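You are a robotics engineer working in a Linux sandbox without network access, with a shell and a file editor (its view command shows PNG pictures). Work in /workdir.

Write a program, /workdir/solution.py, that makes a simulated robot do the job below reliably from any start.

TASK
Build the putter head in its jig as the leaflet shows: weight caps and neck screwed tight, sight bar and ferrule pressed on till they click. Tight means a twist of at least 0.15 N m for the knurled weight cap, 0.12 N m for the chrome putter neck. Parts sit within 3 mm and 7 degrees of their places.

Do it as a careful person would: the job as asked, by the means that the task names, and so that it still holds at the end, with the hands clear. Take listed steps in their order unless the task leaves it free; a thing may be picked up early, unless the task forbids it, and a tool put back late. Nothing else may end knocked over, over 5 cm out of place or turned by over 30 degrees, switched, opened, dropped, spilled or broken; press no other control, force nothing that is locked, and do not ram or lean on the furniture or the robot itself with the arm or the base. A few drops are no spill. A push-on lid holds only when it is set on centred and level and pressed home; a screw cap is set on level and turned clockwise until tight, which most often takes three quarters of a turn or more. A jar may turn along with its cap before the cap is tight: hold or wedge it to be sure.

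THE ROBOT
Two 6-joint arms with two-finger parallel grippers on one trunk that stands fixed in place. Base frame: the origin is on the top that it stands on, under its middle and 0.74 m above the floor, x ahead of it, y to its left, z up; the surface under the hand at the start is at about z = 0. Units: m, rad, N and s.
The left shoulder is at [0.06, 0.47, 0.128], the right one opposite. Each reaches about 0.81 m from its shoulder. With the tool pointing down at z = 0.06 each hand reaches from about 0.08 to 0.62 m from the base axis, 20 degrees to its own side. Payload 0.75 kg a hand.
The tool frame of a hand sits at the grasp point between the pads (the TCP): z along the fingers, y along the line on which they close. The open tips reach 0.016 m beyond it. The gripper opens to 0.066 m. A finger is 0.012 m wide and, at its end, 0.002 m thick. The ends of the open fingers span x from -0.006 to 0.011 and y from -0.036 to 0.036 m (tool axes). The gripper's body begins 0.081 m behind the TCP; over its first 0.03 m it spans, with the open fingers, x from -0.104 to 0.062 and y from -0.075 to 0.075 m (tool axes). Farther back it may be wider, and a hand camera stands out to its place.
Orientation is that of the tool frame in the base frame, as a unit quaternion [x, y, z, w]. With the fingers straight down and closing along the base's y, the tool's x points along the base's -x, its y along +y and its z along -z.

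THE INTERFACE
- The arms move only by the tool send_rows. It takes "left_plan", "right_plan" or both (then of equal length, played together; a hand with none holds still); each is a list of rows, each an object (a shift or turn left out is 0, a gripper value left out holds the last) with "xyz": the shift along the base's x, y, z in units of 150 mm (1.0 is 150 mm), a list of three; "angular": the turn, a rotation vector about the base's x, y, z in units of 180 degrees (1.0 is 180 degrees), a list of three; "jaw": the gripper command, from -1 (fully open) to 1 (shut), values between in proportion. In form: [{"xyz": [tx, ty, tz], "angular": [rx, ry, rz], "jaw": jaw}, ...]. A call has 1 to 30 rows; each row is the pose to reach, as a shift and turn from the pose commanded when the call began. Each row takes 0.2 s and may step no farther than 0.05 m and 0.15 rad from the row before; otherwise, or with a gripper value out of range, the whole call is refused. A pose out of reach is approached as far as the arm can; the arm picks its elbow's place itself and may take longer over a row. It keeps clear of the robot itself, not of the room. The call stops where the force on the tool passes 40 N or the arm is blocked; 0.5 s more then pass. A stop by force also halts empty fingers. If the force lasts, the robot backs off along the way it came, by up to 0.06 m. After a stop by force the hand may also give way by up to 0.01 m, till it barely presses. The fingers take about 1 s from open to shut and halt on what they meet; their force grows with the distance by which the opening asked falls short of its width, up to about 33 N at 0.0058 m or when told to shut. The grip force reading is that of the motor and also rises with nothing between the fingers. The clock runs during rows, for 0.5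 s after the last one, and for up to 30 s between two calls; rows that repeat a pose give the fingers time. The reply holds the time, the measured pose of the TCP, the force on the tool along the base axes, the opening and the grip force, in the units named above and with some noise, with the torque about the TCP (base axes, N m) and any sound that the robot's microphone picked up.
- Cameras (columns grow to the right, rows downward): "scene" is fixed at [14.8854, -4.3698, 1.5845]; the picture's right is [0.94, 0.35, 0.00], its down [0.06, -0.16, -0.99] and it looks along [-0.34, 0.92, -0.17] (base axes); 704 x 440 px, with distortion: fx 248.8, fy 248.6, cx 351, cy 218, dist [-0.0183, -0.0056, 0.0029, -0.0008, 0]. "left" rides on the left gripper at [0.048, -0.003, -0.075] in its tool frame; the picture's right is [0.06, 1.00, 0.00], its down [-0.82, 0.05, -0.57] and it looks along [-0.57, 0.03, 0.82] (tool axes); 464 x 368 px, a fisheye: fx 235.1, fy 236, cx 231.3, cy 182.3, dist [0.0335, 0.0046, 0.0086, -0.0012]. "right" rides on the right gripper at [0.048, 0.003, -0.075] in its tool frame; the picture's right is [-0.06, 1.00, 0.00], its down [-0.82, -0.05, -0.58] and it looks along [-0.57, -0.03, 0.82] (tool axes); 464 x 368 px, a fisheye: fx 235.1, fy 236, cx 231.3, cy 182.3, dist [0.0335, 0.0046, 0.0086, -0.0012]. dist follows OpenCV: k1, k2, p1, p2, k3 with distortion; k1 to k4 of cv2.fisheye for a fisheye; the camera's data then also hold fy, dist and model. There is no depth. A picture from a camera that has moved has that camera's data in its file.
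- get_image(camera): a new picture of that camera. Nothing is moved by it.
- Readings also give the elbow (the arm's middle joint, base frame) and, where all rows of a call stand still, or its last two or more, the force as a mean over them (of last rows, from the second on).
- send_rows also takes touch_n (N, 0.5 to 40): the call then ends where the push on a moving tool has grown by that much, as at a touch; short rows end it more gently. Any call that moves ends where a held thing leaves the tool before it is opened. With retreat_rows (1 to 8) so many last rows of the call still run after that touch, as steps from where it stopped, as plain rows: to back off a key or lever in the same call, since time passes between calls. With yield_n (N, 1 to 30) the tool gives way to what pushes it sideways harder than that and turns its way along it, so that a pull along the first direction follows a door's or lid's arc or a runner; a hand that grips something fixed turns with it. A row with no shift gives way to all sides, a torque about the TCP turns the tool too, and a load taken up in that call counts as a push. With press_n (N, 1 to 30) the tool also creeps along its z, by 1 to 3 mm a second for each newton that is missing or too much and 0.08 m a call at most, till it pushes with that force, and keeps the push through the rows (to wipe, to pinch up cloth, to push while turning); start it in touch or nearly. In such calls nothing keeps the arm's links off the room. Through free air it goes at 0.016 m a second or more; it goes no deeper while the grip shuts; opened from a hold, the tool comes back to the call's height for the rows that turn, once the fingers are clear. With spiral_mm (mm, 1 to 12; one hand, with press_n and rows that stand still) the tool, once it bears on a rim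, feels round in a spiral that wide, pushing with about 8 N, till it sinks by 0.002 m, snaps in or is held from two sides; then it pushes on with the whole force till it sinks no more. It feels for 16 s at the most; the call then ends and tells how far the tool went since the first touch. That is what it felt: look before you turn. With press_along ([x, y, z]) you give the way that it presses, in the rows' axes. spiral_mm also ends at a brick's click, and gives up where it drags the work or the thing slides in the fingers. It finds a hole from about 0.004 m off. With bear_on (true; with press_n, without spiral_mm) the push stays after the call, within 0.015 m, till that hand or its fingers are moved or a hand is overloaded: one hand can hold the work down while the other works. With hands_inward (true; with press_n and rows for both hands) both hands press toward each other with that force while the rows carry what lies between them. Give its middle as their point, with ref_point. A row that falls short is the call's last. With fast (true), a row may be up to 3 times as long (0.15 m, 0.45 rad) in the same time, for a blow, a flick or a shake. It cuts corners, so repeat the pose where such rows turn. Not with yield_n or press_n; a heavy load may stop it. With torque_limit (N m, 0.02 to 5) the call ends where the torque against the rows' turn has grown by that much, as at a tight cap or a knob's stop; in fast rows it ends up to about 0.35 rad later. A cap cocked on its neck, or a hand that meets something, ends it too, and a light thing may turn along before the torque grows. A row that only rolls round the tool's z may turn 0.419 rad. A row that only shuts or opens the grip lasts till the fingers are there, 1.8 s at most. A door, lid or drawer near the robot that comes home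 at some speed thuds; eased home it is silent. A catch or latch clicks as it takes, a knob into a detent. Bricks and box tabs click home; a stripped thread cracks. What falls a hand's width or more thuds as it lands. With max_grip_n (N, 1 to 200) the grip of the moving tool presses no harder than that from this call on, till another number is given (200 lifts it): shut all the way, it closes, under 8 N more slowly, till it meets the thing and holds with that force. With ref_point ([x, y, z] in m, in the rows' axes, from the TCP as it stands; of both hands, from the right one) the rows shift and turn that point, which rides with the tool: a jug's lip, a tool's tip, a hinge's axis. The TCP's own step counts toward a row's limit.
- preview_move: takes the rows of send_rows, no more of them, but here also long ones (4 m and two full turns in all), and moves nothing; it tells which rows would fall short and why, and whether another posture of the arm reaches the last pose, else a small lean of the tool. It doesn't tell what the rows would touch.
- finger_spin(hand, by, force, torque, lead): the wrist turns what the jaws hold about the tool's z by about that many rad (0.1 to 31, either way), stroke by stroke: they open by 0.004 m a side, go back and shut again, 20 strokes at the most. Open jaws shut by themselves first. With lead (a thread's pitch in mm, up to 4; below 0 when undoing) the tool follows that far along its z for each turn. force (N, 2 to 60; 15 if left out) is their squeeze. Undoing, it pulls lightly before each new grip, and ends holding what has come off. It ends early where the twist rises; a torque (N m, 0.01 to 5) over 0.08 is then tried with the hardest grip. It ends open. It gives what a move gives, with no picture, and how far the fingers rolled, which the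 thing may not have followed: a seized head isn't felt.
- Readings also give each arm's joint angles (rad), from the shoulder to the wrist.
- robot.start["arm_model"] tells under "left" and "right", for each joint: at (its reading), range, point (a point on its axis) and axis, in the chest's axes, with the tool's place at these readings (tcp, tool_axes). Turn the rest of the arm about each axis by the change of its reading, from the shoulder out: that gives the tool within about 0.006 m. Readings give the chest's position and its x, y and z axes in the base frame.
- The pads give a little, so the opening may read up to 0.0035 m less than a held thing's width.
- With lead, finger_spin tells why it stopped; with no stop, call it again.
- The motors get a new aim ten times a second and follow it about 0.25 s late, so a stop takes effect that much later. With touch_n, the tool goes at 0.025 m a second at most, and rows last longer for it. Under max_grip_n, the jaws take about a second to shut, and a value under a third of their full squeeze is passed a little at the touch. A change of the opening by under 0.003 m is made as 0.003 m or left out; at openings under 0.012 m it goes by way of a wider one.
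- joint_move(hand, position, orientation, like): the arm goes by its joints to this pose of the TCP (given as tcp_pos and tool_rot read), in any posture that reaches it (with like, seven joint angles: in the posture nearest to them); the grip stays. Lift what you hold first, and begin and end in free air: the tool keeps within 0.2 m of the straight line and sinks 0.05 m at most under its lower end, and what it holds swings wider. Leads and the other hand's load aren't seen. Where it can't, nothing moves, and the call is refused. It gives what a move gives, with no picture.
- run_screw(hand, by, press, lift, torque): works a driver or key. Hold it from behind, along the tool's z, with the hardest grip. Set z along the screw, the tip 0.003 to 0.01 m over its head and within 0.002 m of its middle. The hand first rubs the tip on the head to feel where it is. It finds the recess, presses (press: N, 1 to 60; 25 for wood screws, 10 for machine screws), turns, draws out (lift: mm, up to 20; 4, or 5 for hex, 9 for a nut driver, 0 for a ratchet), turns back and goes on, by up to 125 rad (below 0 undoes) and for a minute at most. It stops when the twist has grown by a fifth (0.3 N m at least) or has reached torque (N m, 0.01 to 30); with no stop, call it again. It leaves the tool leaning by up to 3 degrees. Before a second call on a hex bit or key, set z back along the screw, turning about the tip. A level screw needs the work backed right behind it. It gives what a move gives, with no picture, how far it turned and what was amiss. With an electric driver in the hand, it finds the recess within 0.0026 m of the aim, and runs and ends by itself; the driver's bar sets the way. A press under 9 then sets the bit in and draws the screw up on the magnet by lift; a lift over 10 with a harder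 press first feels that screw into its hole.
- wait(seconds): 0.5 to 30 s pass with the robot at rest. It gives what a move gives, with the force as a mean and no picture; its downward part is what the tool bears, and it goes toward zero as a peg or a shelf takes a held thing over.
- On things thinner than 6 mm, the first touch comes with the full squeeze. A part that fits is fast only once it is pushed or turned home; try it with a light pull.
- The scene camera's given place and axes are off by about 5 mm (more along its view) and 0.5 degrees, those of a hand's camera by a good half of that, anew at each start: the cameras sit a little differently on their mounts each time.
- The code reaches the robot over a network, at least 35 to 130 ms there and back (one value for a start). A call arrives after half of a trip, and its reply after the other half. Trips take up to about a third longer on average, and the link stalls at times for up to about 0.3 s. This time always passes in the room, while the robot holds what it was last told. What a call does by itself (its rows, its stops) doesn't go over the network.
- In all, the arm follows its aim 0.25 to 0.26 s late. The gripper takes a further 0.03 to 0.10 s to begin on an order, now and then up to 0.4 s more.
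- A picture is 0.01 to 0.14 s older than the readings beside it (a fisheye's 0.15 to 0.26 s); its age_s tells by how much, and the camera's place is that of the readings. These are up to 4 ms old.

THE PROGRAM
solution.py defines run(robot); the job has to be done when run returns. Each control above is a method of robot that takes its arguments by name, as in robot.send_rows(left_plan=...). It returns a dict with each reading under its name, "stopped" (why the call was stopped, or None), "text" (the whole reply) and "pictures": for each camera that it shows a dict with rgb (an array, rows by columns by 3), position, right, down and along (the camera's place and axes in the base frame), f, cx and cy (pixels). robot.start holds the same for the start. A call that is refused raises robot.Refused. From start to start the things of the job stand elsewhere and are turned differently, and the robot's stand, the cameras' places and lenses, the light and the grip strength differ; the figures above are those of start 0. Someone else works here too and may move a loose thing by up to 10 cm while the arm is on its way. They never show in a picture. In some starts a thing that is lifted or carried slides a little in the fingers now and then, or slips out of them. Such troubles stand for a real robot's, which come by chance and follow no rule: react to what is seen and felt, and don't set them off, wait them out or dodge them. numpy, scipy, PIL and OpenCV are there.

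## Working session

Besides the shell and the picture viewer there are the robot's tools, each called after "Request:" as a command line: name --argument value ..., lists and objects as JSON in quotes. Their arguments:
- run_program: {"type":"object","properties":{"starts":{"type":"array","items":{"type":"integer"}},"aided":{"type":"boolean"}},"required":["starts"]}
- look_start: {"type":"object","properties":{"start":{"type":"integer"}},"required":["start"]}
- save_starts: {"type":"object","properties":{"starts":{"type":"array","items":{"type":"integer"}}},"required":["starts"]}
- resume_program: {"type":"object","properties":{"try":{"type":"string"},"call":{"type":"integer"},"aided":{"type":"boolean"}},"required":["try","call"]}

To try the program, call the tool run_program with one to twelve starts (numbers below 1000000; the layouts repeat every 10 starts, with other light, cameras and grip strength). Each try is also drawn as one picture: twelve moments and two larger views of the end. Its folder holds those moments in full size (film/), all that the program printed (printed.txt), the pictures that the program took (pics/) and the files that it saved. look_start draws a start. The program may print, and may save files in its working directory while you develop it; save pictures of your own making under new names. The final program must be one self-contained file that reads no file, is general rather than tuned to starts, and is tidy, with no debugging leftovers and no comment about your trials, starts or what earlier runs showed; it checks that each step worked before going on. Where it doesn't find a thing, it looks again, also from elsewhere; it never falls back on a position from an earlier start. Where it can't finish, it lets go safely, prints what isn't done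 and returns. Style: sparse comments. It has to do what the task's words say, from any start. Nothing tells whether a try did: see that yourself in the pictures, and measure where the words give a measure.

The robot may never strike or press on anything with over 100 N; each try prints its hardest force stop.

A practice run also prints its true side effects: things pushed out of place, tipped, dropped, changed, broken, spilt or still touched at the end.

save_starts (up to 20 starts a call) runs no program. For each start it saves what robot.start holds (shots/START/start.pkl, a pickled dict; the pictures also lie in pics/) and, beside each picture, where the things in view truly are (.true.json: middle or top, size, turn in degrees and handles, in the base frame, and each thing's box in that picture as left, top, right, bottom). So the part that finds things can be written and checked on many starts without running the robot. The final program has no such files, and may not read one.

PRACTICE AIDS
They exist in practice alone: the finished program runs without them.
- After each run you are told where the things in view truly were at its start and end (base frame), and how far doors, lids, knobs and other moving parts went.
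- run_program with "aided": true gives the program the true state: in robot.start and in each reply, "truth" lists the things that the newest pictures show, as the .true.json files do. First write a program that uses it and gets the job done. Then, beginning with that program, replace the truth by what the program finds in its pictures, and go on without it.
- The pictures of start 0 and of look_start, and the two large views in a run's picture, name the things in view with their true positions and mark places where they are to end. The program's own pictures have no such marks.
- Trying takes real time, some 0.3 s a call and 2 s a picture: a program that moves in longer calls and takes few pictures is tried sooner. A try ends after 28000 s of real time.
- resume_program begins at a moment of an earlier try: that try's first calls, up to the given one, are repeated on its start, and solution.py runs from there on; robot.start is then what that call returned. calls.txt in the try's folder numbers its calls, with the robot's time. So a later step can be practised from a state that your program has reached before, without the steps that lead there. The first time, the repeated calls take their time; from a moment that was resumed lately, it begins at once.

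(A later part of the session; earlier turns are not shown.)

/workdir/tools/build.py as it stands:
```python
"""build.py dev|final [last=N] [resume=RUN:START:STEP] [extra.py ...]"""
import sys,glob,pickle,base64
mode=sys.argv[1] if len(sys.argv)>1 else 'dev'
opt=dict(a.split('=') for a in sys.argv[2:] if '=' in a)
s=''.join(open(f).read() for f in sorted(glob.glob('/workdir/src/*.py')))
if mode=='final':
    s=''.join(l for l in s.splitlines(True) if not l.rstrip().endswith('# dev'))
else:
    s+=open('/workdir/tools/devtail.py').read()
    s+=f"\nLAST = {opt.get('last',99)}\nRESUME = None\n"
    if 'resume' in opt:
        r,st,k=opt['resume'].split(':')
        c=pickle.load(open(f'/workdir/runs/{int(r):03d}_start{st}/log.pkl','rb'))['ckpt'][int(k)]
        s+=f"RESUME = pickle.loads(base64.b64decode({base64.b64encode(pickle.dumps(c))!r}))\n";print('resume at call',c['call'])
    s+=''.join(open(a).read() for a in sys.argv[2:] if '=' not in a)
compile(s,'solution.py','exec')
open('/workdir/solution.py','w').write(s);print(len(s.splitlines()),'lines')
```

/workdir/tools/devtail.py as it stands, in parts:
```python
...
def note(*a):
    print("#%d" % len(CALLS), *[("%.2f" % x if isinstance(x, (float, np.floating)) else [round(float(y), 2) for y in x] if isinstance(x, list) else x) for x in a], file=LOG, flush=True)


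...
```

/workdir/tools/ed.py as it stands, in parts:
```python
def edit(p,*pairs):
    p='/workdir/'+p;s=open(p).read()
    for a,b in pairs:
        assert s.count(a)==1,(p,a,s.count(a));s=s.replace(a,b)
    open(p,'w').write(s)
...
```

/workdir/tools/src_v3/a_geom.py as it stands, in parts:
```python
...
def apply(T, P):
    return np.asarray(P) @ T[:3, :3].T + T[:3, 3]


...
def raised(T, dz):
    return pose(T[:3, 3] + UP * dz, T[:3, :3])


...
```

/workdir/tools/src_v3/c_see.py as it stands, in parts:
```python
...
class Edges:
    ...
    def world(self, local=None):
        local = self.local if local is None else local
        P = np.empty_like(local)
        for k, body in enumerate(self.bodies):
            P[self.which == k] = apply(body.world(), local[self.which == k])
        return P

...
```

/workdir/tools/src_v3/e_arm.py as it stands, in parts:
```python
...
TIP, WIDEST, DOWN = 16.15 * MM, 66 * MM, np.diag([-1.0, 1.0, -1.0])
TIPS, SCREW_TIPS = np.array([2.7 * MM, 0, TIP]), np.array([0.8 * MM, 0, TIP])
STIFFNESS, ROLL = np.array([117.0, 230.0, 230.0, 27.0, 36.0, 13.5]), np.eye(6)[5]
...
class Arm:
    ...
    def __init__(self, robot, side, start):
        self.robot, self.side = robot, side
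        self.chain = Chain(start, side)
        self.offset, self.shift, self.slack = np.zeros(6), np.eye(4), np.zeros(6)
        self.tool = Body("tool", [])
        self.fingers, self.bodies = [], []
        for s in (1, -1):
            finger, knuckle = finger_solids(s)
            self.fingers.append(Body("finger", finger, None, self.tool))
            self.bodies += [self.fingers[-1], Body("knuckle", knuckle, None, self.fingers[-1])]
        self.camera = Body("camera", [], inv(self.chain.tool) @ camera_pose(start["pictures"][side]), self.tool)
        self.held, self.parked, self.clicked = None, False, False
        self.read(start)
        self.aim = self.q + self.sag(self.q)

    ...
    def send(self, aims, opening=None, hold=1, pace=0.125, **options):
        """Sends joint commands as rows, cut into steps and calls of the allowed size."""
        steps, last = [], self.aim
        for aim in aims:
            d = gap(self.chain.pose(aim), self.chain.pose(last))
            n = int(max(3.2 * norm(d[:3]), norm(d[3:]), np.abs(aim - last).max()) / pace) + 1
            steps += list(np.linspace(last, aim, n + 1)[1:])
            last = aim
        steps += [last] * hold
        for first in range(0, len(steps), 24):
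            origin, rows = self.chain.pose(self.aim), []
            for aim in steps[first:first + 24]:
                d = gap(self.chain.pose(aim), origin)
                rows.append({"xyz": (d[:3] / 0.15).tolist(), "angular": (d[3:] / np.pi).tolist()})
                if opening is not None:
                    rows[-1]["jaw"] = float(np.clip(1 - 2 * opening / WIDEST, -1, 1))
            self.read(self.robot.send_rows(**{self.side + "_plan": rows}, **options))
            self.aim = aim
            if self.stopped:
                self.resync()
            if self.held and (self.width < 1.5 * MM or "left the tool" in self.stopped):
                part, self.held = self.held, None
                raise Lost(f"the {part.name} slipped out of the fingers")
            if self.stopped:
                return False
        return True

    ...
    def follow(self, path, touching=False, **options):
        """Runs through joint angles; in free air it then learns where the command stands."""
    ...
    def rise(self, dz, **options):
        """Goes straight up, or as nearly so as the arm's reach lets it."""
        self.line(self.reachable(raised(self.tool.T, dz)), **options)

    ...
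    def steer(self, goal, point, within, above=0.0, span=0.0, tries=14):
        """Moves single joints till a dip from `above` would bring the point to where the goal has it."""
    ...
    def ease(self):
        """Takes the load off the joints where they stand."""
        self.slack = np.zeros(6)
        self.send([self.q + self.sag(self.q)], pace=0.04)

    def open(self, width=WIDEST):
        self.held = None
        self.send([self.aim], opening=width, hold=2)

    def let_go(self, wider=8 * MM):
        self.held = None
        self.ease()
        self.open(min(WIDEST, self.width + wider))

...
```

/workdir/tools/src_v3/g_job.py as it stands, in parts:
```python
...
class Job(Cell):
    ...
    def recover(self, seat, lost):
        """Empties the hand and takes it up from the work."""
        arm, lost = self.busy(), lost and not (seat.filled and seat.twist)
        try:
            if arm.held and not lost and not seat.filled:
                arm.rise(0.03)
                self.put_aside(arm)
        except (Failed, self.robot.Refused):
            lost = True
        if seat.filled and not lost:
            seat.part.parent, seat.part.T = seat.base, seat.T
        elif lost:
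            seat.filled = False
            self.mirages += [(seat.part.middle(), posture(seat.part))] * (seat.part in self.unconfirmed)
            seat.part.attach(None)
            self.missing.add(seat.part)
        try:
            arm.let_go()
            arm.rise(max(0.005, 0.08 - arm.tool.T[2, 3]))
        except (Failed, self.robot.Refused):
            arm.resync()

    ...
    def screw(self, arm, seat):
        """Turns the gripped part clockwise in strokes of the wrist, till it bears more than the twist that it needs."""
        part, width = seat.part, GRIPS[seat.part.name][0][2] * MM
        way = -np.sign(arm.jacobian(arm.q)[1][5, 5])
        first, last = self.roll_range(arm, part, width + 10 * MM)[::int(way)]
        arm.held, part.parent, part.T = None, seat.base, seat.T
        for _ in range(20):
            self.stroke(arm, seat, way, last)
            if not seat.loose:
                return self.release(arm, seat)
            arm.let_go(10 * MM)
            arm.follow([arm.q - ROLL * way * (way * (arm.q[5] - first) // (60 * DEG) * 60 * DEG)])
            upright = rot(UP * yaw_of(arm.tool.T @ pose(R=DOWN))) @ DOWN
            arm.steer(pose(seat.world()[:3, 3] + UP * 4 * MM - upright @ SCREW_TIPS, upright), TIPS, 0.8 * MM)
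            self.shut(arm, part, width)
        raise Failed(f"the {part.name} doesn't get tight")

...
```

View /workdir/view/a.png

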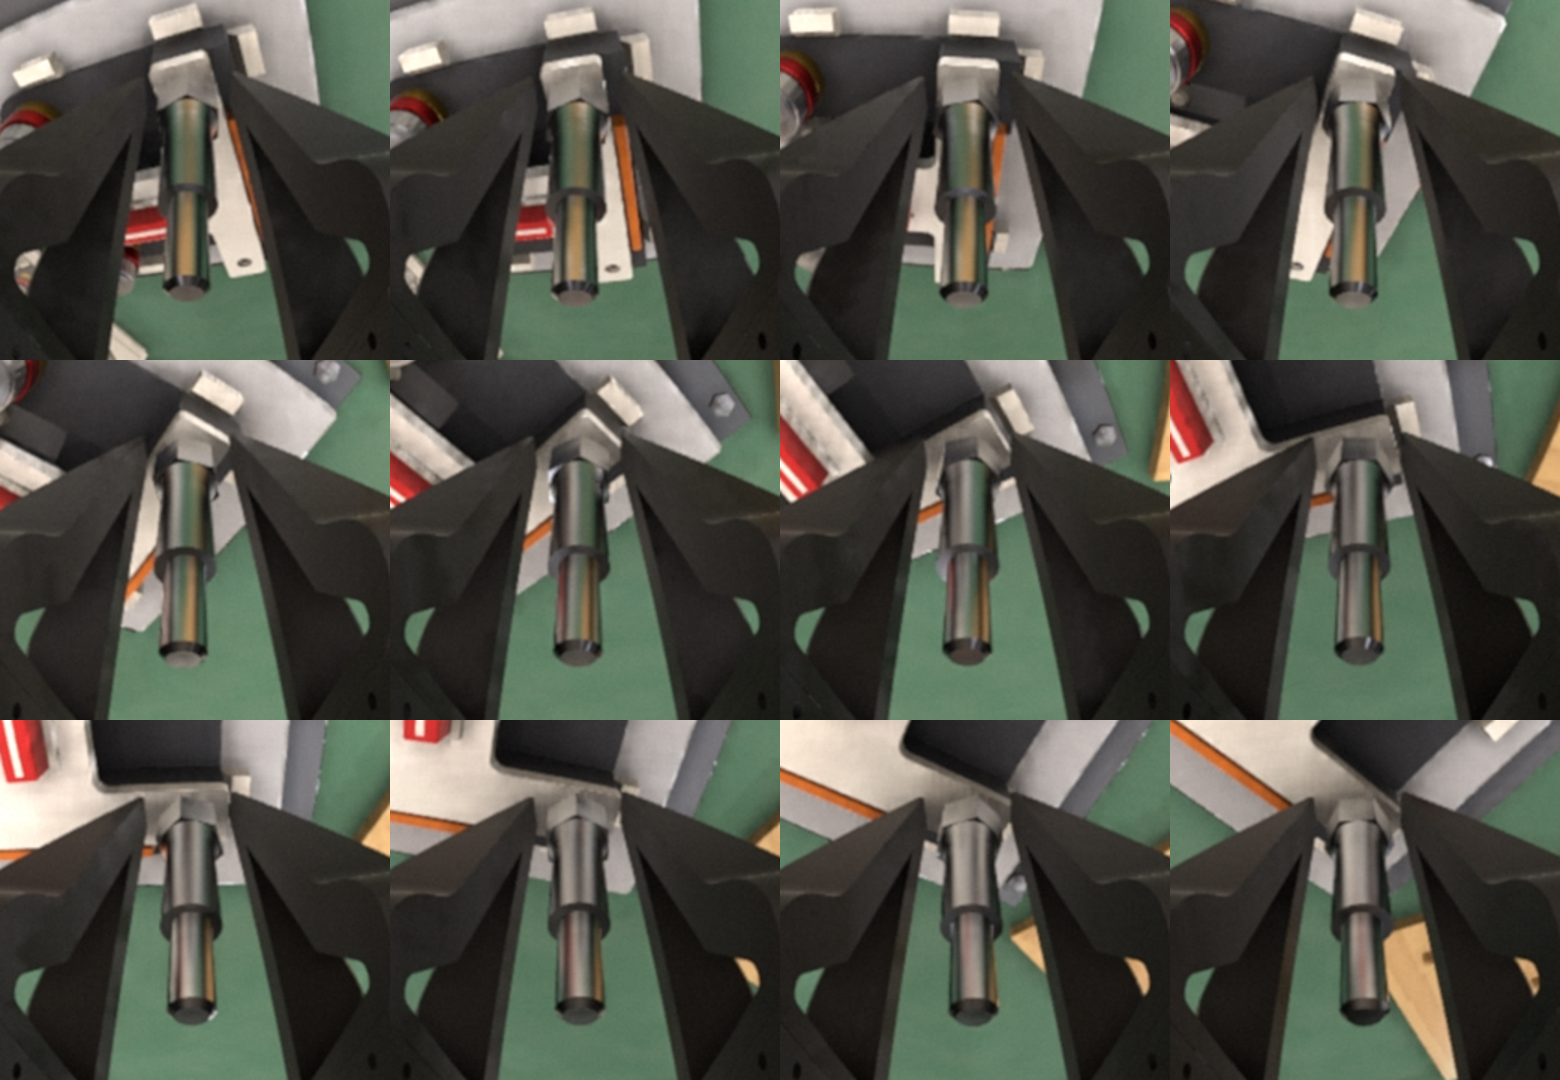

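```bash
cd /workdir && cat tools/ed.py && python3 - <<'E'
import sys; sys.path.insert(0,'tools')
from ed import edit
edit('src/g_job.py',
("""            arm.let_go(10 * MM)
            arm.follow([arm.q - ROLL * way * (way * (arm.q[5] - first) // (60 * DEG) * 60 * DEG)])
""","""            arm.let_go(10 * MM)
            arm.steer(raised(arm.tool.T, seat.world()[2, 3] + 8 * MM - apply(arm.tool.T, TIPS)[2]), TIPS, 2 * MM)
            arm.follow([arm.q - ROLL * way * (way * (arm.q[5] - first) // (60 * DEG) * 60 * DEG)])
            note(" rolled back", (apply(arm.tool.T, TIPS) - seat.world()[:3, 3]) / MM, arm.force, arm.torque)  # dev
"""),
("arm.rise(max(0.005, 0.08 - arm.tool.T[2, 3]))","arm.rise(max(0.005, 0.125 - arm.tool.T[2, 3]))"))
edit('src/e_arm.py',
("""        self.held, self.parked, self.clicked = None, False, False
""","""        self.held, self.parked, self.clicked, self.opening = None, False, False, WIDEST
"""),
("""            self.aim = aim
            if self.stopped:
""","""            self.aim, self.opening = aim, self.opening if opening is None else opening
            if self.stopped:
"""),
("""        self.held = None
        self.ease()
        self.open(min(WIDEST, self.width + wider))
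""","""        \"\"\"Frees the fingers from what they grip, without leaving them wedged between its neighbours.\"\"\"
        self.held, width = None, self.width
        self.ease()
        if self.opening == 0:
            self.open(min(WIDEST, width + wider))
        if self.width < self.opening - 2 * MM:
            self.open(max((width + self.width) / 2, self.width - 3 * MM))
"""))
E
grep -n "let_go\|\.open(" src/*.py; cat src/c_see.py src/d_find.py
```

```text
def edit(p,*pairs):
    p='/workdir/'+p;s=open(p).read()
    for a,b in pairs:
        assert s.count(a)==1,(p,a,s.count(a));s=s.replace(a,b)
    open(p,'w').write(s)
def between(p,a,b,new):
    """replaces from the start of a up to (not including) b"""
    p='/workdir/'+p;s=open(p).read();assert s.count(a)==1,(a,s.count(a));i=s.index(a);j=s.index(b,i) if b else len(s)
    open(p,'w').write(s[:i]+new+s[j:])
src/e_arm.py:261:    def let_go(self, wider=8 * MM):
src/e_arm.py:266:            self.open(min(WIDEST, width + wider))
src/e_arm.py:268:            self.open(max((width + self.width) / 2, self.width - 3 * MM))
src/g_job.py:142:            arm.let_go()
src/g_job.py:162:        arm.open(max(openings, key=lambda w: min(arm.room(arm.angles(goal), w, self.nearby(goal, part))[0], 1.5 * MM)))
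src/g_job.py:174:        arm.open(0)
src/g_job.py:188:        arm.let_go()
src/g_job.py:203:        arm.let_go()
src/g_job.py:302:            arm.let_go(10 * MM)
src/g_job.py:349:        arm.open()


# ---------------------------------------------------------------- pictures

def camera_pose(pic):
    return pose(pic["position"], orthogonal(np.c_[pic["right"], pic["down"], pic["along"]]))


class View:
    """A picture, with its camera as a body."""

    def __init__(self, pic, camera):
        self.camera = camera
        self.rgb = pic["rgb"].astype(np.float32)
        self.size = np.array(self.rgb.shape[1::-1])
        self.f = np.array([pic["f"], pic.get("fy", pic["f"])])
        self.c = np.array([pic["cx"], pic["cy"]])
        self.dist = np.array(pic.get("dist", np.zeros(5)), float)
        self.fisheye = pic.get("model") == "fisheye"
        r, g, b = self.rgb[::3, ::3].reshape(-1, 3).T
        green = (g > 1.15 * r) & (g > 1.05 * b) & (g > 50)
        self.gain = np.ones(3)
        if green.sum() > 200:
            seen = np.array([np.median(c[green]) for c in (r, g, b)]) / TABLE
            self.gain = seen[1] * (seen / seen[1]) ** 0.5

    def bent(self, angle):
        k, a2 = self.dist, angle * angle
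        return angle * (1 + a2 * (k[0] + a2 * (k[1] + a2 * (k[2] + a2 * k[3]))))

    def distorted(self, xy):
        k1, k2, p1, p2, k3 = self.dist
        x, y = xy[..., 0], xy[..., 1]
        r2 = np.minimum(x * x + y * y, 4.0)
        radial = 1 + r2 * (k1 + r2 * (k2 + r2 * k3))
        return np.stack([x * radial + 2 * p1 * x * y + p2 * (r2 + 2 * x * x),
                         y * radial + p1 * (r2 + 2 * y * y) + 2 * p2 * x * y], -1)

    def project(self, P):
        Q = apply(inv(self.camera.world()), P)
        if self.fisheye:
            r = norm(Q[..., :2]) + 1e-12
            xy = Q[..., :2] * (self.bent(np.minimum(np.arctan2(r, Q[..., 2]), 1.7)) / r)[..., None]
        else:
            xy = self.distorted(Q[..., :2] / np.maximum(Q[..., 2:], 1e-3))
        return xy * self.f + self.c

    def rays(self, uv):
        xy = (uv - self.c) / self.f
        if self.fisheye:
            r = norm(xy) + 1e-12
            angle = r.copy()
            for _ in range(6):
                angle *= r / self.bent(angle)
            d = np.c_[xy * (np.sin(angle) / r)[:, None], np.cos(angle)]
        else:
            plain = xy.copy()
            for _ in range(6):
                plain += xy - self.distorted(plain)
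            d = unit(np.c_[plain, np.ones(len(xy))])
        return d @ self.camera.world()[:3, :3].T

    def eye(self):
        return self.camera.world()[:3, 3]

    def inside(self, uv, margin=5):
        ok = ((uv > margin) & (uv < self.size - 1 - margin)).all(-1)
        return ok & (norm(uv - self.c) < 1.12 * self.f[0] - margin) if self.fisheye else ok

    def sample(self, uv, image=None):
        image = self.rgb if image is None else image
        return cv2.remap(image, uv.astype(np.float32), None, cv2.INTER_LINEAR, borderMode=cv2.BORDER_REPLICATE)

    def predict(self, bodies, uv):
        _, colour, facing, owner = cast(bodies, self.eye(), self.rays(uv))
        return colour * (SIDE_SHADE + (1 - SIDE_SHADE) * np.maximum(facing, 0))[:, None], owner


SIDE_SHADE = 0.68
TAPS = np.arange(-3.75, 4, 0.5)
WINDOW = np.exp(-0.5 * (TAPS / 2.0) ** 2)
WINDOW /= WINDOW.sum()
ANY_STEP = np.tanh(TAPS / 0.9) * WINDOW / np.sqrt(np.tanh(TAPS / 0.9) ** 2 @ WINDOW)


class Edges:
    """Points on the visible edges of some bodies, each with the colours expected across it."""

    def __init__(self, view, scene, bodies, spacing=3.0, most=450):
        self.view, self.bodies = view, bodies
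        eye = view.eye()
        found = [self.points(body, scene, eye, spacing, most) for body in bodies]
        self.which = np.concatenate([np.full(len(f[0]), k) for k, f in enumerate(found)])
        self.local, self.along = (np.concatenate([f[i] for f in found]) for i in range(2))
        uv, self.normal = self.pixels()
        taps = (uv[:, None] + TAPS[:, None] * self.normal[:, None]).reshape(-1, 2)
        colours, owner = view.predict(scene, taps)
        colours, owner = colours.reshape(-1, len(TAPS), 3), owner.reshape(-1, len(TAPS))
        mid = len(TAPS) // 2
        keep = norm(colours[:, mid] - colours[:, mid - 1]) > 8
        keep &= ~np.isin(owner, [k for k, b in enumerate(scene) if b.name in VAGUE]).any(1)
        self.shiny = (colours[:, mid - 2:mid + 2, 0] < 0).any(1)
        self.colours = gaussian_filter1d(np.where(colours < 0, GREY, colours), 1.6, axis=1, mode="nearest")
        for name in ("which", "local", "along", "normal", "colours", "shiny"):
            setattr(self, name, getattr(self, name)[keep])

    def points(self, body, scene, eye, spacing, most):
        T = body.world()
        lines = [s.edges(apply(inv(T), eye)) for s in body.solids]
        a, b = np.vstack([l[0] for l in lines]), np.vstack([l[1] for l in lines])
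        marks = np.linspace(0, 1, 5)[:, None, None]
        length = norm(np.diff(self.view.project(apply(T, a + marks * (b - a))), axis=0)).sum(0)
        ends = np.cumsum(length)
        run = np.arange(spacing / 2, ends[-1], spacing)
        line = np.searchsorted(ends, run)
        local = b[line] + (a - b)[line] * ((ends[line] - run) / length[line])[:, None]
        P = apply(T, local)
        keep = np.flatnonzero(self.view.inside(self.view.project(P)))
        to = P[keep] - eye
        keep = keep[cast(scene, eye, unit(to))[0] > norm(to) - 0.3 * MM]
        if len(keep) > most:
            keep = keep[np.linspace(0, len(keep) - 1, most).astype(int)]
        return local[keep], unit(b - a)[line[keep]]

    def world(self, local=None):
        local = self.local if local is None else local
        P = np.empty_like(local)
        for k, body in enumerate(self.bodies):
            P[self.which == k] = apply(body.world(), local[self.which == k])
        return P

    def pixels(self):
        uv = self.view.project(self.world())
        t = unit(self.view.project(self.world(self.local + 1e-5 * self.along)) - uv)
        return uv, np.c_[-t[:, 1], t[:, 0]]

    def match(self, reach):
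        """How well each edge's colours fit the picture at each shift along its normal."""
        self.uv, _ = self.pixels()
        self.shifts = np.arange(-reach, reach + 0.25, 0.5)
        offsets = np.arange(TAPS[0] - reach, TAPS[-1] + reach + 0.25, 0.5)
        seen = self.view.sample(self.uv[:, None] + offsets[:, None] * self.normal[:, None])
        seen = np.lib.stride_tricks.sliding_window_view(seen, len(TAPS), axis=1)
        want = np.minimum(self.colours * self.view.gain, 252).transpose(0, 2, 1)
        want_mean, seen_mean = want @ WINDOW, seen @ WINDOW
        want = want - want_mean[..., None]
        want_power = (want ** 2 @ WINDOW).sum(-1)[:, None] + 1.0
        seen_power = ((seen ** 2) @ WINDOW - seen_mean ** 2).sum(-1)
        common = np.maximum(np.einsum("nsck,nck->ns", seen, want * WINDOW), 0)
        self.shape = common ** 2 / (want_power * (seen_power + 12.0))
        strength = np.log(np.maximum(common / want_power, 1e-3))
        tone = np.log(seen_mean + 25) - np.log(want_mean + 25)[:, None]
        bright = tone.mean(-1)
        hue = norm(tone - bright[..., None])
        odd = (strength / 1.1) ** 2 + (bright / np.where(bright < 0, 0.55, 0.35)) ** 2 + (hue / 0.25) ** 2
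        self.score = self.shape ** 2 * np.exp(-0.5 * odd)
        self.weight = np.minimum(1.0, 0.25 + np.sqrt(want_power[:, 0]) / 40)
        wild = self.shiny | np.array([b.name in GLOSSY for b in self.bodies])[self.which]
        self.shape[wild] = ((seen[wild] @ ANY_STEP) ** 2).sum(-1) / (seen_power[wild] + 40.0)
        self.score[wild], self.weight[wild] = 0.8 * self.shape[wild] ** 2, 0.7

    def peaks(self, expected, spread):
        """The shift of the best match near the expected one, and its score."""
        rows = np.arange(len(self.score))
        inner = self.score[:, 1:-1]
        top = (inner >= self.score[:, :-2]) & (inner >= self.score[:, 2:])
        near = np.exp(-0.5 * ((self.shifts[1:-1] - expected[:, None]) / spread) ** 2)
        j = (inner * top * near).argmax(1) + 1
        lo, mid, hi = (self.shape[rows, j + k] for k in (-1, 0, 1))
        fine = np.clip(0.5 * (hi - lo) / np.maximum(2 * mid - lo - hi, 1e-6), -1, 1)
        return self.shifts[j] + 0.5 * fine, self.score[rows, j] * top[rows, j - 1]

    def riding(self, mover):
        """For each edge: 1 where it moves with the mover, -1 where the camera does, else 0."""
        return (np.array([b.rides_on(mover) for b in self.bodies], float) - self.view.camera.rides_on(mover))[self.which]

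    def slopes(self, mover):
        """Pixels along each normal for a nudge of the mover, in its parent's axes."""
        P = self.world()
        uv = self.view.project(P)
        g = np.stack([((self.view.project(P + 1e-6 * e) - uv) * self.normal).sum(1) for e in np.eye(3)], 1) / 1e-6
        axes = np.eye(3) if mover.parent is None else mover.parent.world()[:3, :3]
        return np.c_[g @ axes, np.cross(P - mover.world()[:3, 3], g) @ axes] * self.riding(mover)[:, None]

    def shown(self):
        """How well the picture shows each edge in its place."""
        self.match(2)
        shift, score = self.peaks(np.zeros(len(self.uv)), 1.0)
        return np.minimum(1, score / 0.4) * np.exp(-0.5 * (shift / 0.9) ** 2)


def sigma(x=0, y=0, z=0, rx=0, ry=0, rz=0):
    """The covariance of a nudge, from deviations in mm and degrees."""
    return np.diag((np.array([x * MM, y * MM, z * MM, rx * DEG, ry * DEG, rz * DEG]) + 1e-6) ** 2)


class Match:
    """A body's fitted pose, the share of edges that agree with it, and the covariance left."""

    def __init__(self, T, share, spread):
        self.T, self.share, self.spread = T, share, spread


def fit(view, scene, bodies, mover, spread, start=None, reaches=(4, 2, 2)):
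    """The pose of the mover, near its present one, at which the bodies' edges best match the picture."""
    home, stiffness = mover.T, np.linalg.inv(spread)
    mover.T = home if start is None else start
    for reach in reaches:
        edges = Edges(view, scene, bodies, 3.0 if reach < 4 else 4.0)
        if len(edges.local) < 5:
            mover.T = home
            return Match(home, 0.0, spread)
        edges.match(reach + 1)
        J, drift, x = edges.slopes(mover), gap(mover.T, home), np.zeros(6)
        for width in np.geomspace(reach, max(0.6, reach / 5), 7):
            shift, score = edges.peaks(J @ x, 1.5 * width)
            w = edges.weight * score / (1 + ((shift - J @ x) / width) ** 2) ** 2 / max(0.7, width) ** 2
            left = np.linalg.inv((J.T * w) @ J + stiffness)
            x = left @ (J.T @ (w * shift) - stiffness @ drift)
        mover.T = nudged(mover.T, x)
    match, mover.T = Match(mover.T, edges.shown() @ edges.weight / (edges.weight.sum() + 3), left), home
    return match


def slide_search(view, scene, bodies, mover, nudges, keep=1):
    """The poses of the mover, out of the given nudges, at which the bodies' edges best meet the picture."""
    edges = Edges(view, scene, bodies, 4.0, 160)
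    if len(edges.local) < 5:
        return []
    want = np.log(np.minimum(edges.colours[:, [2, -3]] * view.gain, 252) + 25)
    step = want[:, 1] - want[:, 0]
    image = np.log(cv2.GaussianBlur(view.rgb, (0, 0), 1.2) + 25)
    axes = np.eye(3) if mover.parent is None else mover.parent.world()[:3, :3]
    P, pivot, sign = edges.world(), mover.world()[:3, 3], edges.riding(mover)[:, None]
    scores = []
    for chunk in np.array_split(nudges, len(nudges) // 400 + 1):
        turn, shift = rot(chunk[:, 3:] @ axes.T), chunk[:, :3] @ axes.T
        ahead = (P - pivot) @ turn.transpose(0, 2, 1) + pivot + shift[:, None]
        back = (P - pivot - shift[:, None]) @ turn + pivot
        uv = view.project(np.where(sign > 0, ahead, np.where(sign < 0, back, P)))
        a, b = (view.sample(uv + s * edges.normal, image) for s in (-2.5, 2.5))
        contrast = np.clip(((b - a) * step).sum(-1) / ((step ** 2).sum(-1) + 0.02), 0, 1)
        wrong = ((a - want[:, 0]) ** 2 + (b - want[:, 1]) ** 2).sum(-1)
        score = np.where(edges.shiny, 0.5 * np.minimum(1, norm(b - a) / 0.4), contrast * np.exp(-wrong))
        scores.append((score * view.inside(uv, 2)).sum(1))
    scores, best = np.concatenate(scores), []
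    for _ in range(keep):
        k = scores.argmax()
        best.append(nudged(mover.T, nudges[k]))
        scores[(np.abs(nudges - nudges[k]) <= 0.16 * np.ptp(nudges, axis=0)).all(1)] = -1
    return best


def best_fit(view, scene, bodies, mover, spread, nudges, reaches=(4, 2, 2), loyalty=0.08):
    """The fit from the mover's present pose, unless one from among the nudges is clearly better."""
    near = fit(view, scene, bodies, mover, spread, None, reaches)
    far = [fit(view, scene, bodies, mover, spread, T, reaches) for T in slide_search(view, scene, bodies, mover, nudges, 2)]
    return max([near] + far, key=lambda m: m.share + loyalty * (m is near))


def grid(x=0, y=0, z=0, rx=0, ry=0, rz=0):
    """All nudges from spans (half width, step) in mm and degrees."""
    spans = [np.arange(-s[0], s[0] + 1e-6, s[1]) if s else np.zeros(1) for s in (x, y, z, rx, ry, rz)]
    return np.stack(np.meshgrid(*spans), -1).reshape(-1, 6) * [MM, MM, MM, DEG, DEG, DEG]


# ---------------------------------------------------------------- finding things anywhere

def tones(rgb):
    """Brightness and two hues, scaled so that 1 is a telling difference."""
    r, g, b = np.moveaxis(np.log(np.asarray(rgb, np.float32) + 20), -1, 0)
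    return np.stack([(r + g + b) / 3 / 0.4, (r - g) / 0.16, (b - g) / 0.2], -1)


def alike(a, b):
    return np.exp(-0.5 * ((a - b) ** 2).sum(-1)).astype(np.float32)


class Plan:
    """A picture redrawn as seen from straight above, true to scale at one height."""

    def __init__(self, view, hiders, centre, half, step, z=0.0, known=None):
        self.view, self.step, self.z = view, step, z
        self.corner = np.asarray(centre[:2]) - half
        n = np.round(2 * np.broadcast_to(half, 2) / step).astype(int)
        x, y = np.meshgrid(self.corner[0] + step * np.arange(n[0]), self.corner[1] + step * np.arange(n[1]))
        P = np.stack([x, y, np.full_like(x, z)], -1)
        uv = view.project(P)
        ahead = unit(P - view.eye()) @ view.camera.world()[:3, 2]
        self.seen = view.inside(uv, 2) & (ahead > (0.2 if view.fisheye else 0.5))
        self.seen[self.seen] = cast(hiders, view.eye(), unit(P[self.seen] - view.eye()))[3] < 0
        blur = max(0.5, 0.4 * step * view.f[0] / max(view.eye()[2] - z, 0.05))
        self.tones = tones(view.sample(uv, cv2.GaussianBlur(view.rgb, (0, 0), blur)) / view.gain)
        self.odd = self.seen.astype(np.float32)
        if known:
            expected = view.predict(known, uv[self.seen])[0]
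            self.odd[self.seen] = (1 - alike(self.tones[self.seen], tones(np.abs(expected)))) * (expected[:, 0] > 0)
            self.odd = cv2.morphologyEx(self.odd, cv2.MORPH_OPEN, np.ones((3, 3)))

    def like(self, colour):
        return self.odd if colour == MIRROR else alike(self.tones, tones(colour)) * (0.2 * self.seen + 0.8 * self.odd)

    def green(self):
        bright, red, blue = np.moveaxis(self.tones - tones(TABLE), -1, 0)
        return self.seen & (np.abs(red) < 1.2) & (np.abs(blue) < 1.2) & (np.abs(bright) < 1.5)

    def pick(self, image, P):
        uv = ((P[..., :2] - self.corner) / self.step).astype(np.float32)
        return cv2.remap(image.astype(np.float32), uv, None, cv2.INTER_LINEAR)


def stencil(bodies, step, least):
    """Masks by colour of some bodies seen from above, about the first one's origin; None is their surround."""
    origin = bodies[0].world()[:3, 3] * [1, 1, 0]
    reach = max(norm(apply(b.world(), b.corners)[:, :2] - origin[:2]).max() for b in bodies)
    rim = max(2, round(0.15 * reach / step))
    n = int(reach / step) + rim + 1
    x, y = np.meshgrid(*2 * [np.arange(-n, n + 1) * step])
    _, colour, _, owner = cast(bodies, origin + 3 * UP, unit(np.c_[x.ravel(), y.ravel(), np.full(x.size, -3.0)]))
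    body = (owner >= 0).reshape(x.shape)
    masks = {None: (cv2.dilate(body.astype(np.uint8), np.ones((2 * rim + 1,) * 2)) > 0) & ~body}
    for c in np.unique(colour[owner >= 0], axis=0):
        mask = (colour == c).all(1).reshape(x.shape) & body
        if mask.sum() > least * body.sum():
            masks[tuple(c)] = mask
    return {c: m.astype(np.float32) / m.sum() ** 0.5 for c, m in masks.items()}


def sightings(plan, bodies, turns, count, least=0.015):
    """The likeliest poses of the first body, turned about the vertical and slid from where it is."""
    masks = stencil(bodies, plan.step, least)
    maps = {c: plan.like(c) for c in masks if c}
    main = max(maps, key=lambda c: masks[c].sum())
    maps[None] = (plan.seen * (1 - np.clip(2 * maps[main], 0, 1))).astype(np.float32)
    size = len(masks[None])
    scores = []
    for turn in turns:
        M = cv2.getRotationMatrix2D((size // 2, size // 2), -turn / DEG, 1)
        shares = {c: cv2.filter2D(maps[c] + np.float32(0.1) * ~plan.seen, -1, cv2.warpAffine(m, M, m.shape), borderType=0) / m.sum()
                  for c, m in masks.items()}
        scores.append(sum(masks[c].sum() * np.log(np.maximum(share, 0) + 0.1) for c, share in shares.items()))
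    scores, home, found = np.array(scores), bodies[0].world(), []
    for _ in range(count):
        k, row, col = np.unravel_index(scores.argmax(), scores.shape)
        found.append(pose(np.r_[plan.corner + plan.step * np.array([col, row]), home[2, 3]], rot(UP * turns[k]) @ home[:3, :3]))
        near = size // 5 + 1
        scores[np.abs(wrap(turns - turns[k])) < 0.6, max(0, row - near):row + near, max(0, col - near):col + near] = -np.inf
    return found


def leaflet_pose(plans, work):
    """Where a tent of the leaflet's size, facing the work, best covers the paper seen on the green table."""
    maps = []
    for plan in plans:
        green = cv2.morphologyEx(plan.green().astype(np.uint8), cv2.MORPH_OPEN, np.ones((5, 5)))
        if green.sum() < 500:
            continue
        table = cv2.fillConvexPoly(np.zeros_like(green), cv2.convexHull(cv2.findNonZero(green)), 1)
        bright, red, blue = np.moveaxis(plan.tones - tones((190, 186, 175)), -1, 0)
        paper = plan.seen & (table > 0) & (bright > -1.8) & (np.abs(red) < 0.9) & (np.abs(blue) < 0.9)
        maps.append((plan, cv2.GaussianBlur(paper - 1.5 * plan.green(), (0, 0), 1.5)))

    def scores(places, n):
        u, v = (a.ravel() for a in np.meshgrid((np.arange(2 * n) + 0.5) / n - 1, (np.arange(n) + 0.5) / n))
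        P = np.vstack([np.c_[0.21 * u, s * 0.097 * (1 - v), 0 * v] for s in (1, -1)]
                      + [np.c_[0 * u + s * 0.21, 0.097 * u * (1 - v), 0 * v] for s in (1, -1)])
        P += np.outer(np.tile(v, 4), [0, 0.045, 0.265])
        area = np.vstack([np.outer(0 * u + 0.42, [0, s * 0.265, 0.097 - s * 0.045]) for s in (1, -1)]
                         + [np.outer(0.194 * (1 - v), [s * 0.265, 0, 0]) for s in (1, -1)]) / len(u)
        turn = rot(UP * places[:, 2:]).transpose(0, 2, 1)
        P, area = P @ turn + np.c_[places[:, :2], 0 * places[:, 0]][:, None], area @ turn
        total = 0
        for plan, image in maps:
            to = P - plan.view.eye()
            ground = plan.view.eye() + to * (plan.view.eye()[2] / np.maximum(-to[..., 2:], 1e-3))
            total = total + (plan.pick(image, ground) * np.maximum(-(area * to).sum(-1), 0) / norm(to) ** 3).sum(1)
        return total

    if not maps:
        raise Failed("the table isn't seen")
    best = np.array([0.35, 0.0, 0.0])
    for n, spans in ((4, ((400, 25), (550, 50), (90, 10))), (8, ((40, 8), (64, 16), (10, 2.5))), (14, ((9, 3), (16, 4), (3, 1)))):
        places = best + grid(x=spans[0], y=spans[1], rz=spans[2])[:, [0, 1, 5]]
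        behind = np.sin(places[:, 2]) * (work[0] - places[:, 0]) < np.cos(places[:, 2]) * (work[1] - places[:, 1])
        places[behind, 2] += np.pi
        score = np.concatenate([scores(chunk, n) for chunk in np.array_split(places, len(places) // 500 + 1)])
        best = places[score.argmax()]
    return flat(best[0], best[1], 0, best[2])


def new_edges(view, scene, body):
    """The share of a body's edges that the picture shows where the scene without it has none."""
    edges = Edges(view, scene + [body], [body])
    if len(edges.local) < 5:
        return 0.0
    shown = edges.shown()
    a, b, c = (view.predict(scene, edges.uv + s * edges.normal)[0] for s in (-2.5, 0, 2.5))
    old = (norm(a - c) > 8) | (norm(a - b) > 8) | (b[:, 0] < 0)
    return (edges.weight * ~old) @ shown / (edges.weight @ np.where(old, 0.3, 1) + 3)


def new_colours(view, scene, body):
    """The share of a body's pixels that look more like it than like the scene without it; less if more such lie round it."""
    uv = view.project(apply(body.world(), body.corners))
    pad = 0.25 * np.ptp(uv, axis=0).mean()
    uv = np.stack(np.meshgrid(*np.linspace(uv.min(0) - pad, uv.max(0) + pad, 48).T), -1).reshape(-1, 2)
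    (colour, owner), (behind, other) = view.predict([body] + scene, uv), view.predict(scene, uv)
    mine = view.inside(uv, 1) & (owner == 0) & (colour[:, 0] >= 0)
    if mine.sum() < 20:
        return 0.0
    colour[~mine] = np.median(colour[mine], axis=0)
    seen = tones(view.sample(uv[None])[0] / view.gain)
    absent = np.where(behind[:, 0] < 0, 0.5, norm(seen - tones(np.abs(behind))))
    there = norm((seen - tones(colour)) * [0.5 if body.name in GLOSSY else 1, 1, 1])
    like = 1 / (1 + np.exp(2 * (np.minimum(there, 4.5) + 0.5 - np.minimum(absent, 4.5))))
    around = view.inside(uv, 1) & (owner != 0) & ~np.isin(other, [k for k, b in enumerate(scene) if b.name in VAGUE])
    return like[mine].mean() / (1 + (like[around] > 0.6).sum() / (owner == 0).sum())


def wrong_way_round(view, cap):
    """Whether a cap shows its dark hole where its smooth top should be, or the reverse."""
    sight = unit(apply(inv(cap.world()), view.eye()))[2]
    a = np.arange(16) * np.pi / 8
    P = np.array([np.c_[r * np.cos(a), r * np.sin(a), 0 * a + CAP_TOP * (sight > 0)] for r in (0.7, 1.5, 2.2, 6.5, 8)]) * MM
    bright = view.sample(view.project(apply(cap.world(), P))).mean(-1)
    return abs(sight) > 0.3 and (np.percentile(bright[:3], 25) < 0.65 * np.percentile(bright[3:], 25)) == (sight > 0)


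def gaps_under(part, things):
    """Points on the part's underside, from its middle, and their heights above what lies beneath."""
    P, middle = apply(part.world(), part.corners), part.middle()
    xy = np.stack(np.meshgrid(*np.linspace(P.min(0), P.max(0), 24).T[:2]), -1).reshape(-1, 2)
    up = unit(np.c_[xy - middle[:2], np.full(len(xy), 3.0)])
    depth, _, _, owner = cast([part], middle - 3 * UP, up)
    P = (up * depth[:, None] - 3 * UP)[owner == 0]
    return P, cast(things, middle + 3 * UP, unit(P - 3 * UP))[0] - norm(P - 3 * UP)


def beds(part, things, eye):
    """Where along the line of sight the part can rest: level, and tilted by what lies under it, if that is uneven."""
    def move(dz, a=0.0, b=0.0):
        middle, turn = part.middle(), rot([np.arctan(b), -np.arctan(a), 0])
        part.T = pose(middle + (middle - eye) * dz / (middle - eye)[2] - turn @ middle, turn) @ part.T
        return part.T

    for _ in range(2):
        P, gaps = gaps_under(part, things)
        level = move(-np.median(gaps - P[:, 2]) - P[:, 2].min())
    P, gaps = gaps_under(part, things)
    if np.ptp(gaps - P[:, 2]) < MM:
        return [level]
    for _ in range(2):
        P, gaps = gaps_under(part, things)
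        move(*linprog([1, 0, 0], -np.c_[np.ones(len(P)), P[:, :2]], gaps, bounds=[(None, None)] + 2 * [(-0.4, 0.4)]).x)
    return [level, part.T]
```

```bash
cd /workdir && python3 tools/build.py dev && timeout 500 python3 tools/fake.py 3 2>&1 | tail -3; grep -c . /tmp/fake/notes.txt; grep "rolled back" /tmp/fake/notes.txt | head -3
```

```text
2200 lines
frame:24 dampe:25 face :26 brass:26 brass:24 red r:24 red r:24 weigh:60 weigh:60 crown:49 sight:25 neck:46 ferru:24 calls 442 pics 97 cpu 86
816
#212  rolled back [3.23 1.83 8.07] [0. 0. 0.] [0. 0. 0.]
#272  rolled back [2.87 1.88 8.07] [0. 0. 0.] [0. 0. 0.]
#405  rolled back [2.91 2.31 8.06] [0. 0. 0.] [0.  0.  0.4]
```

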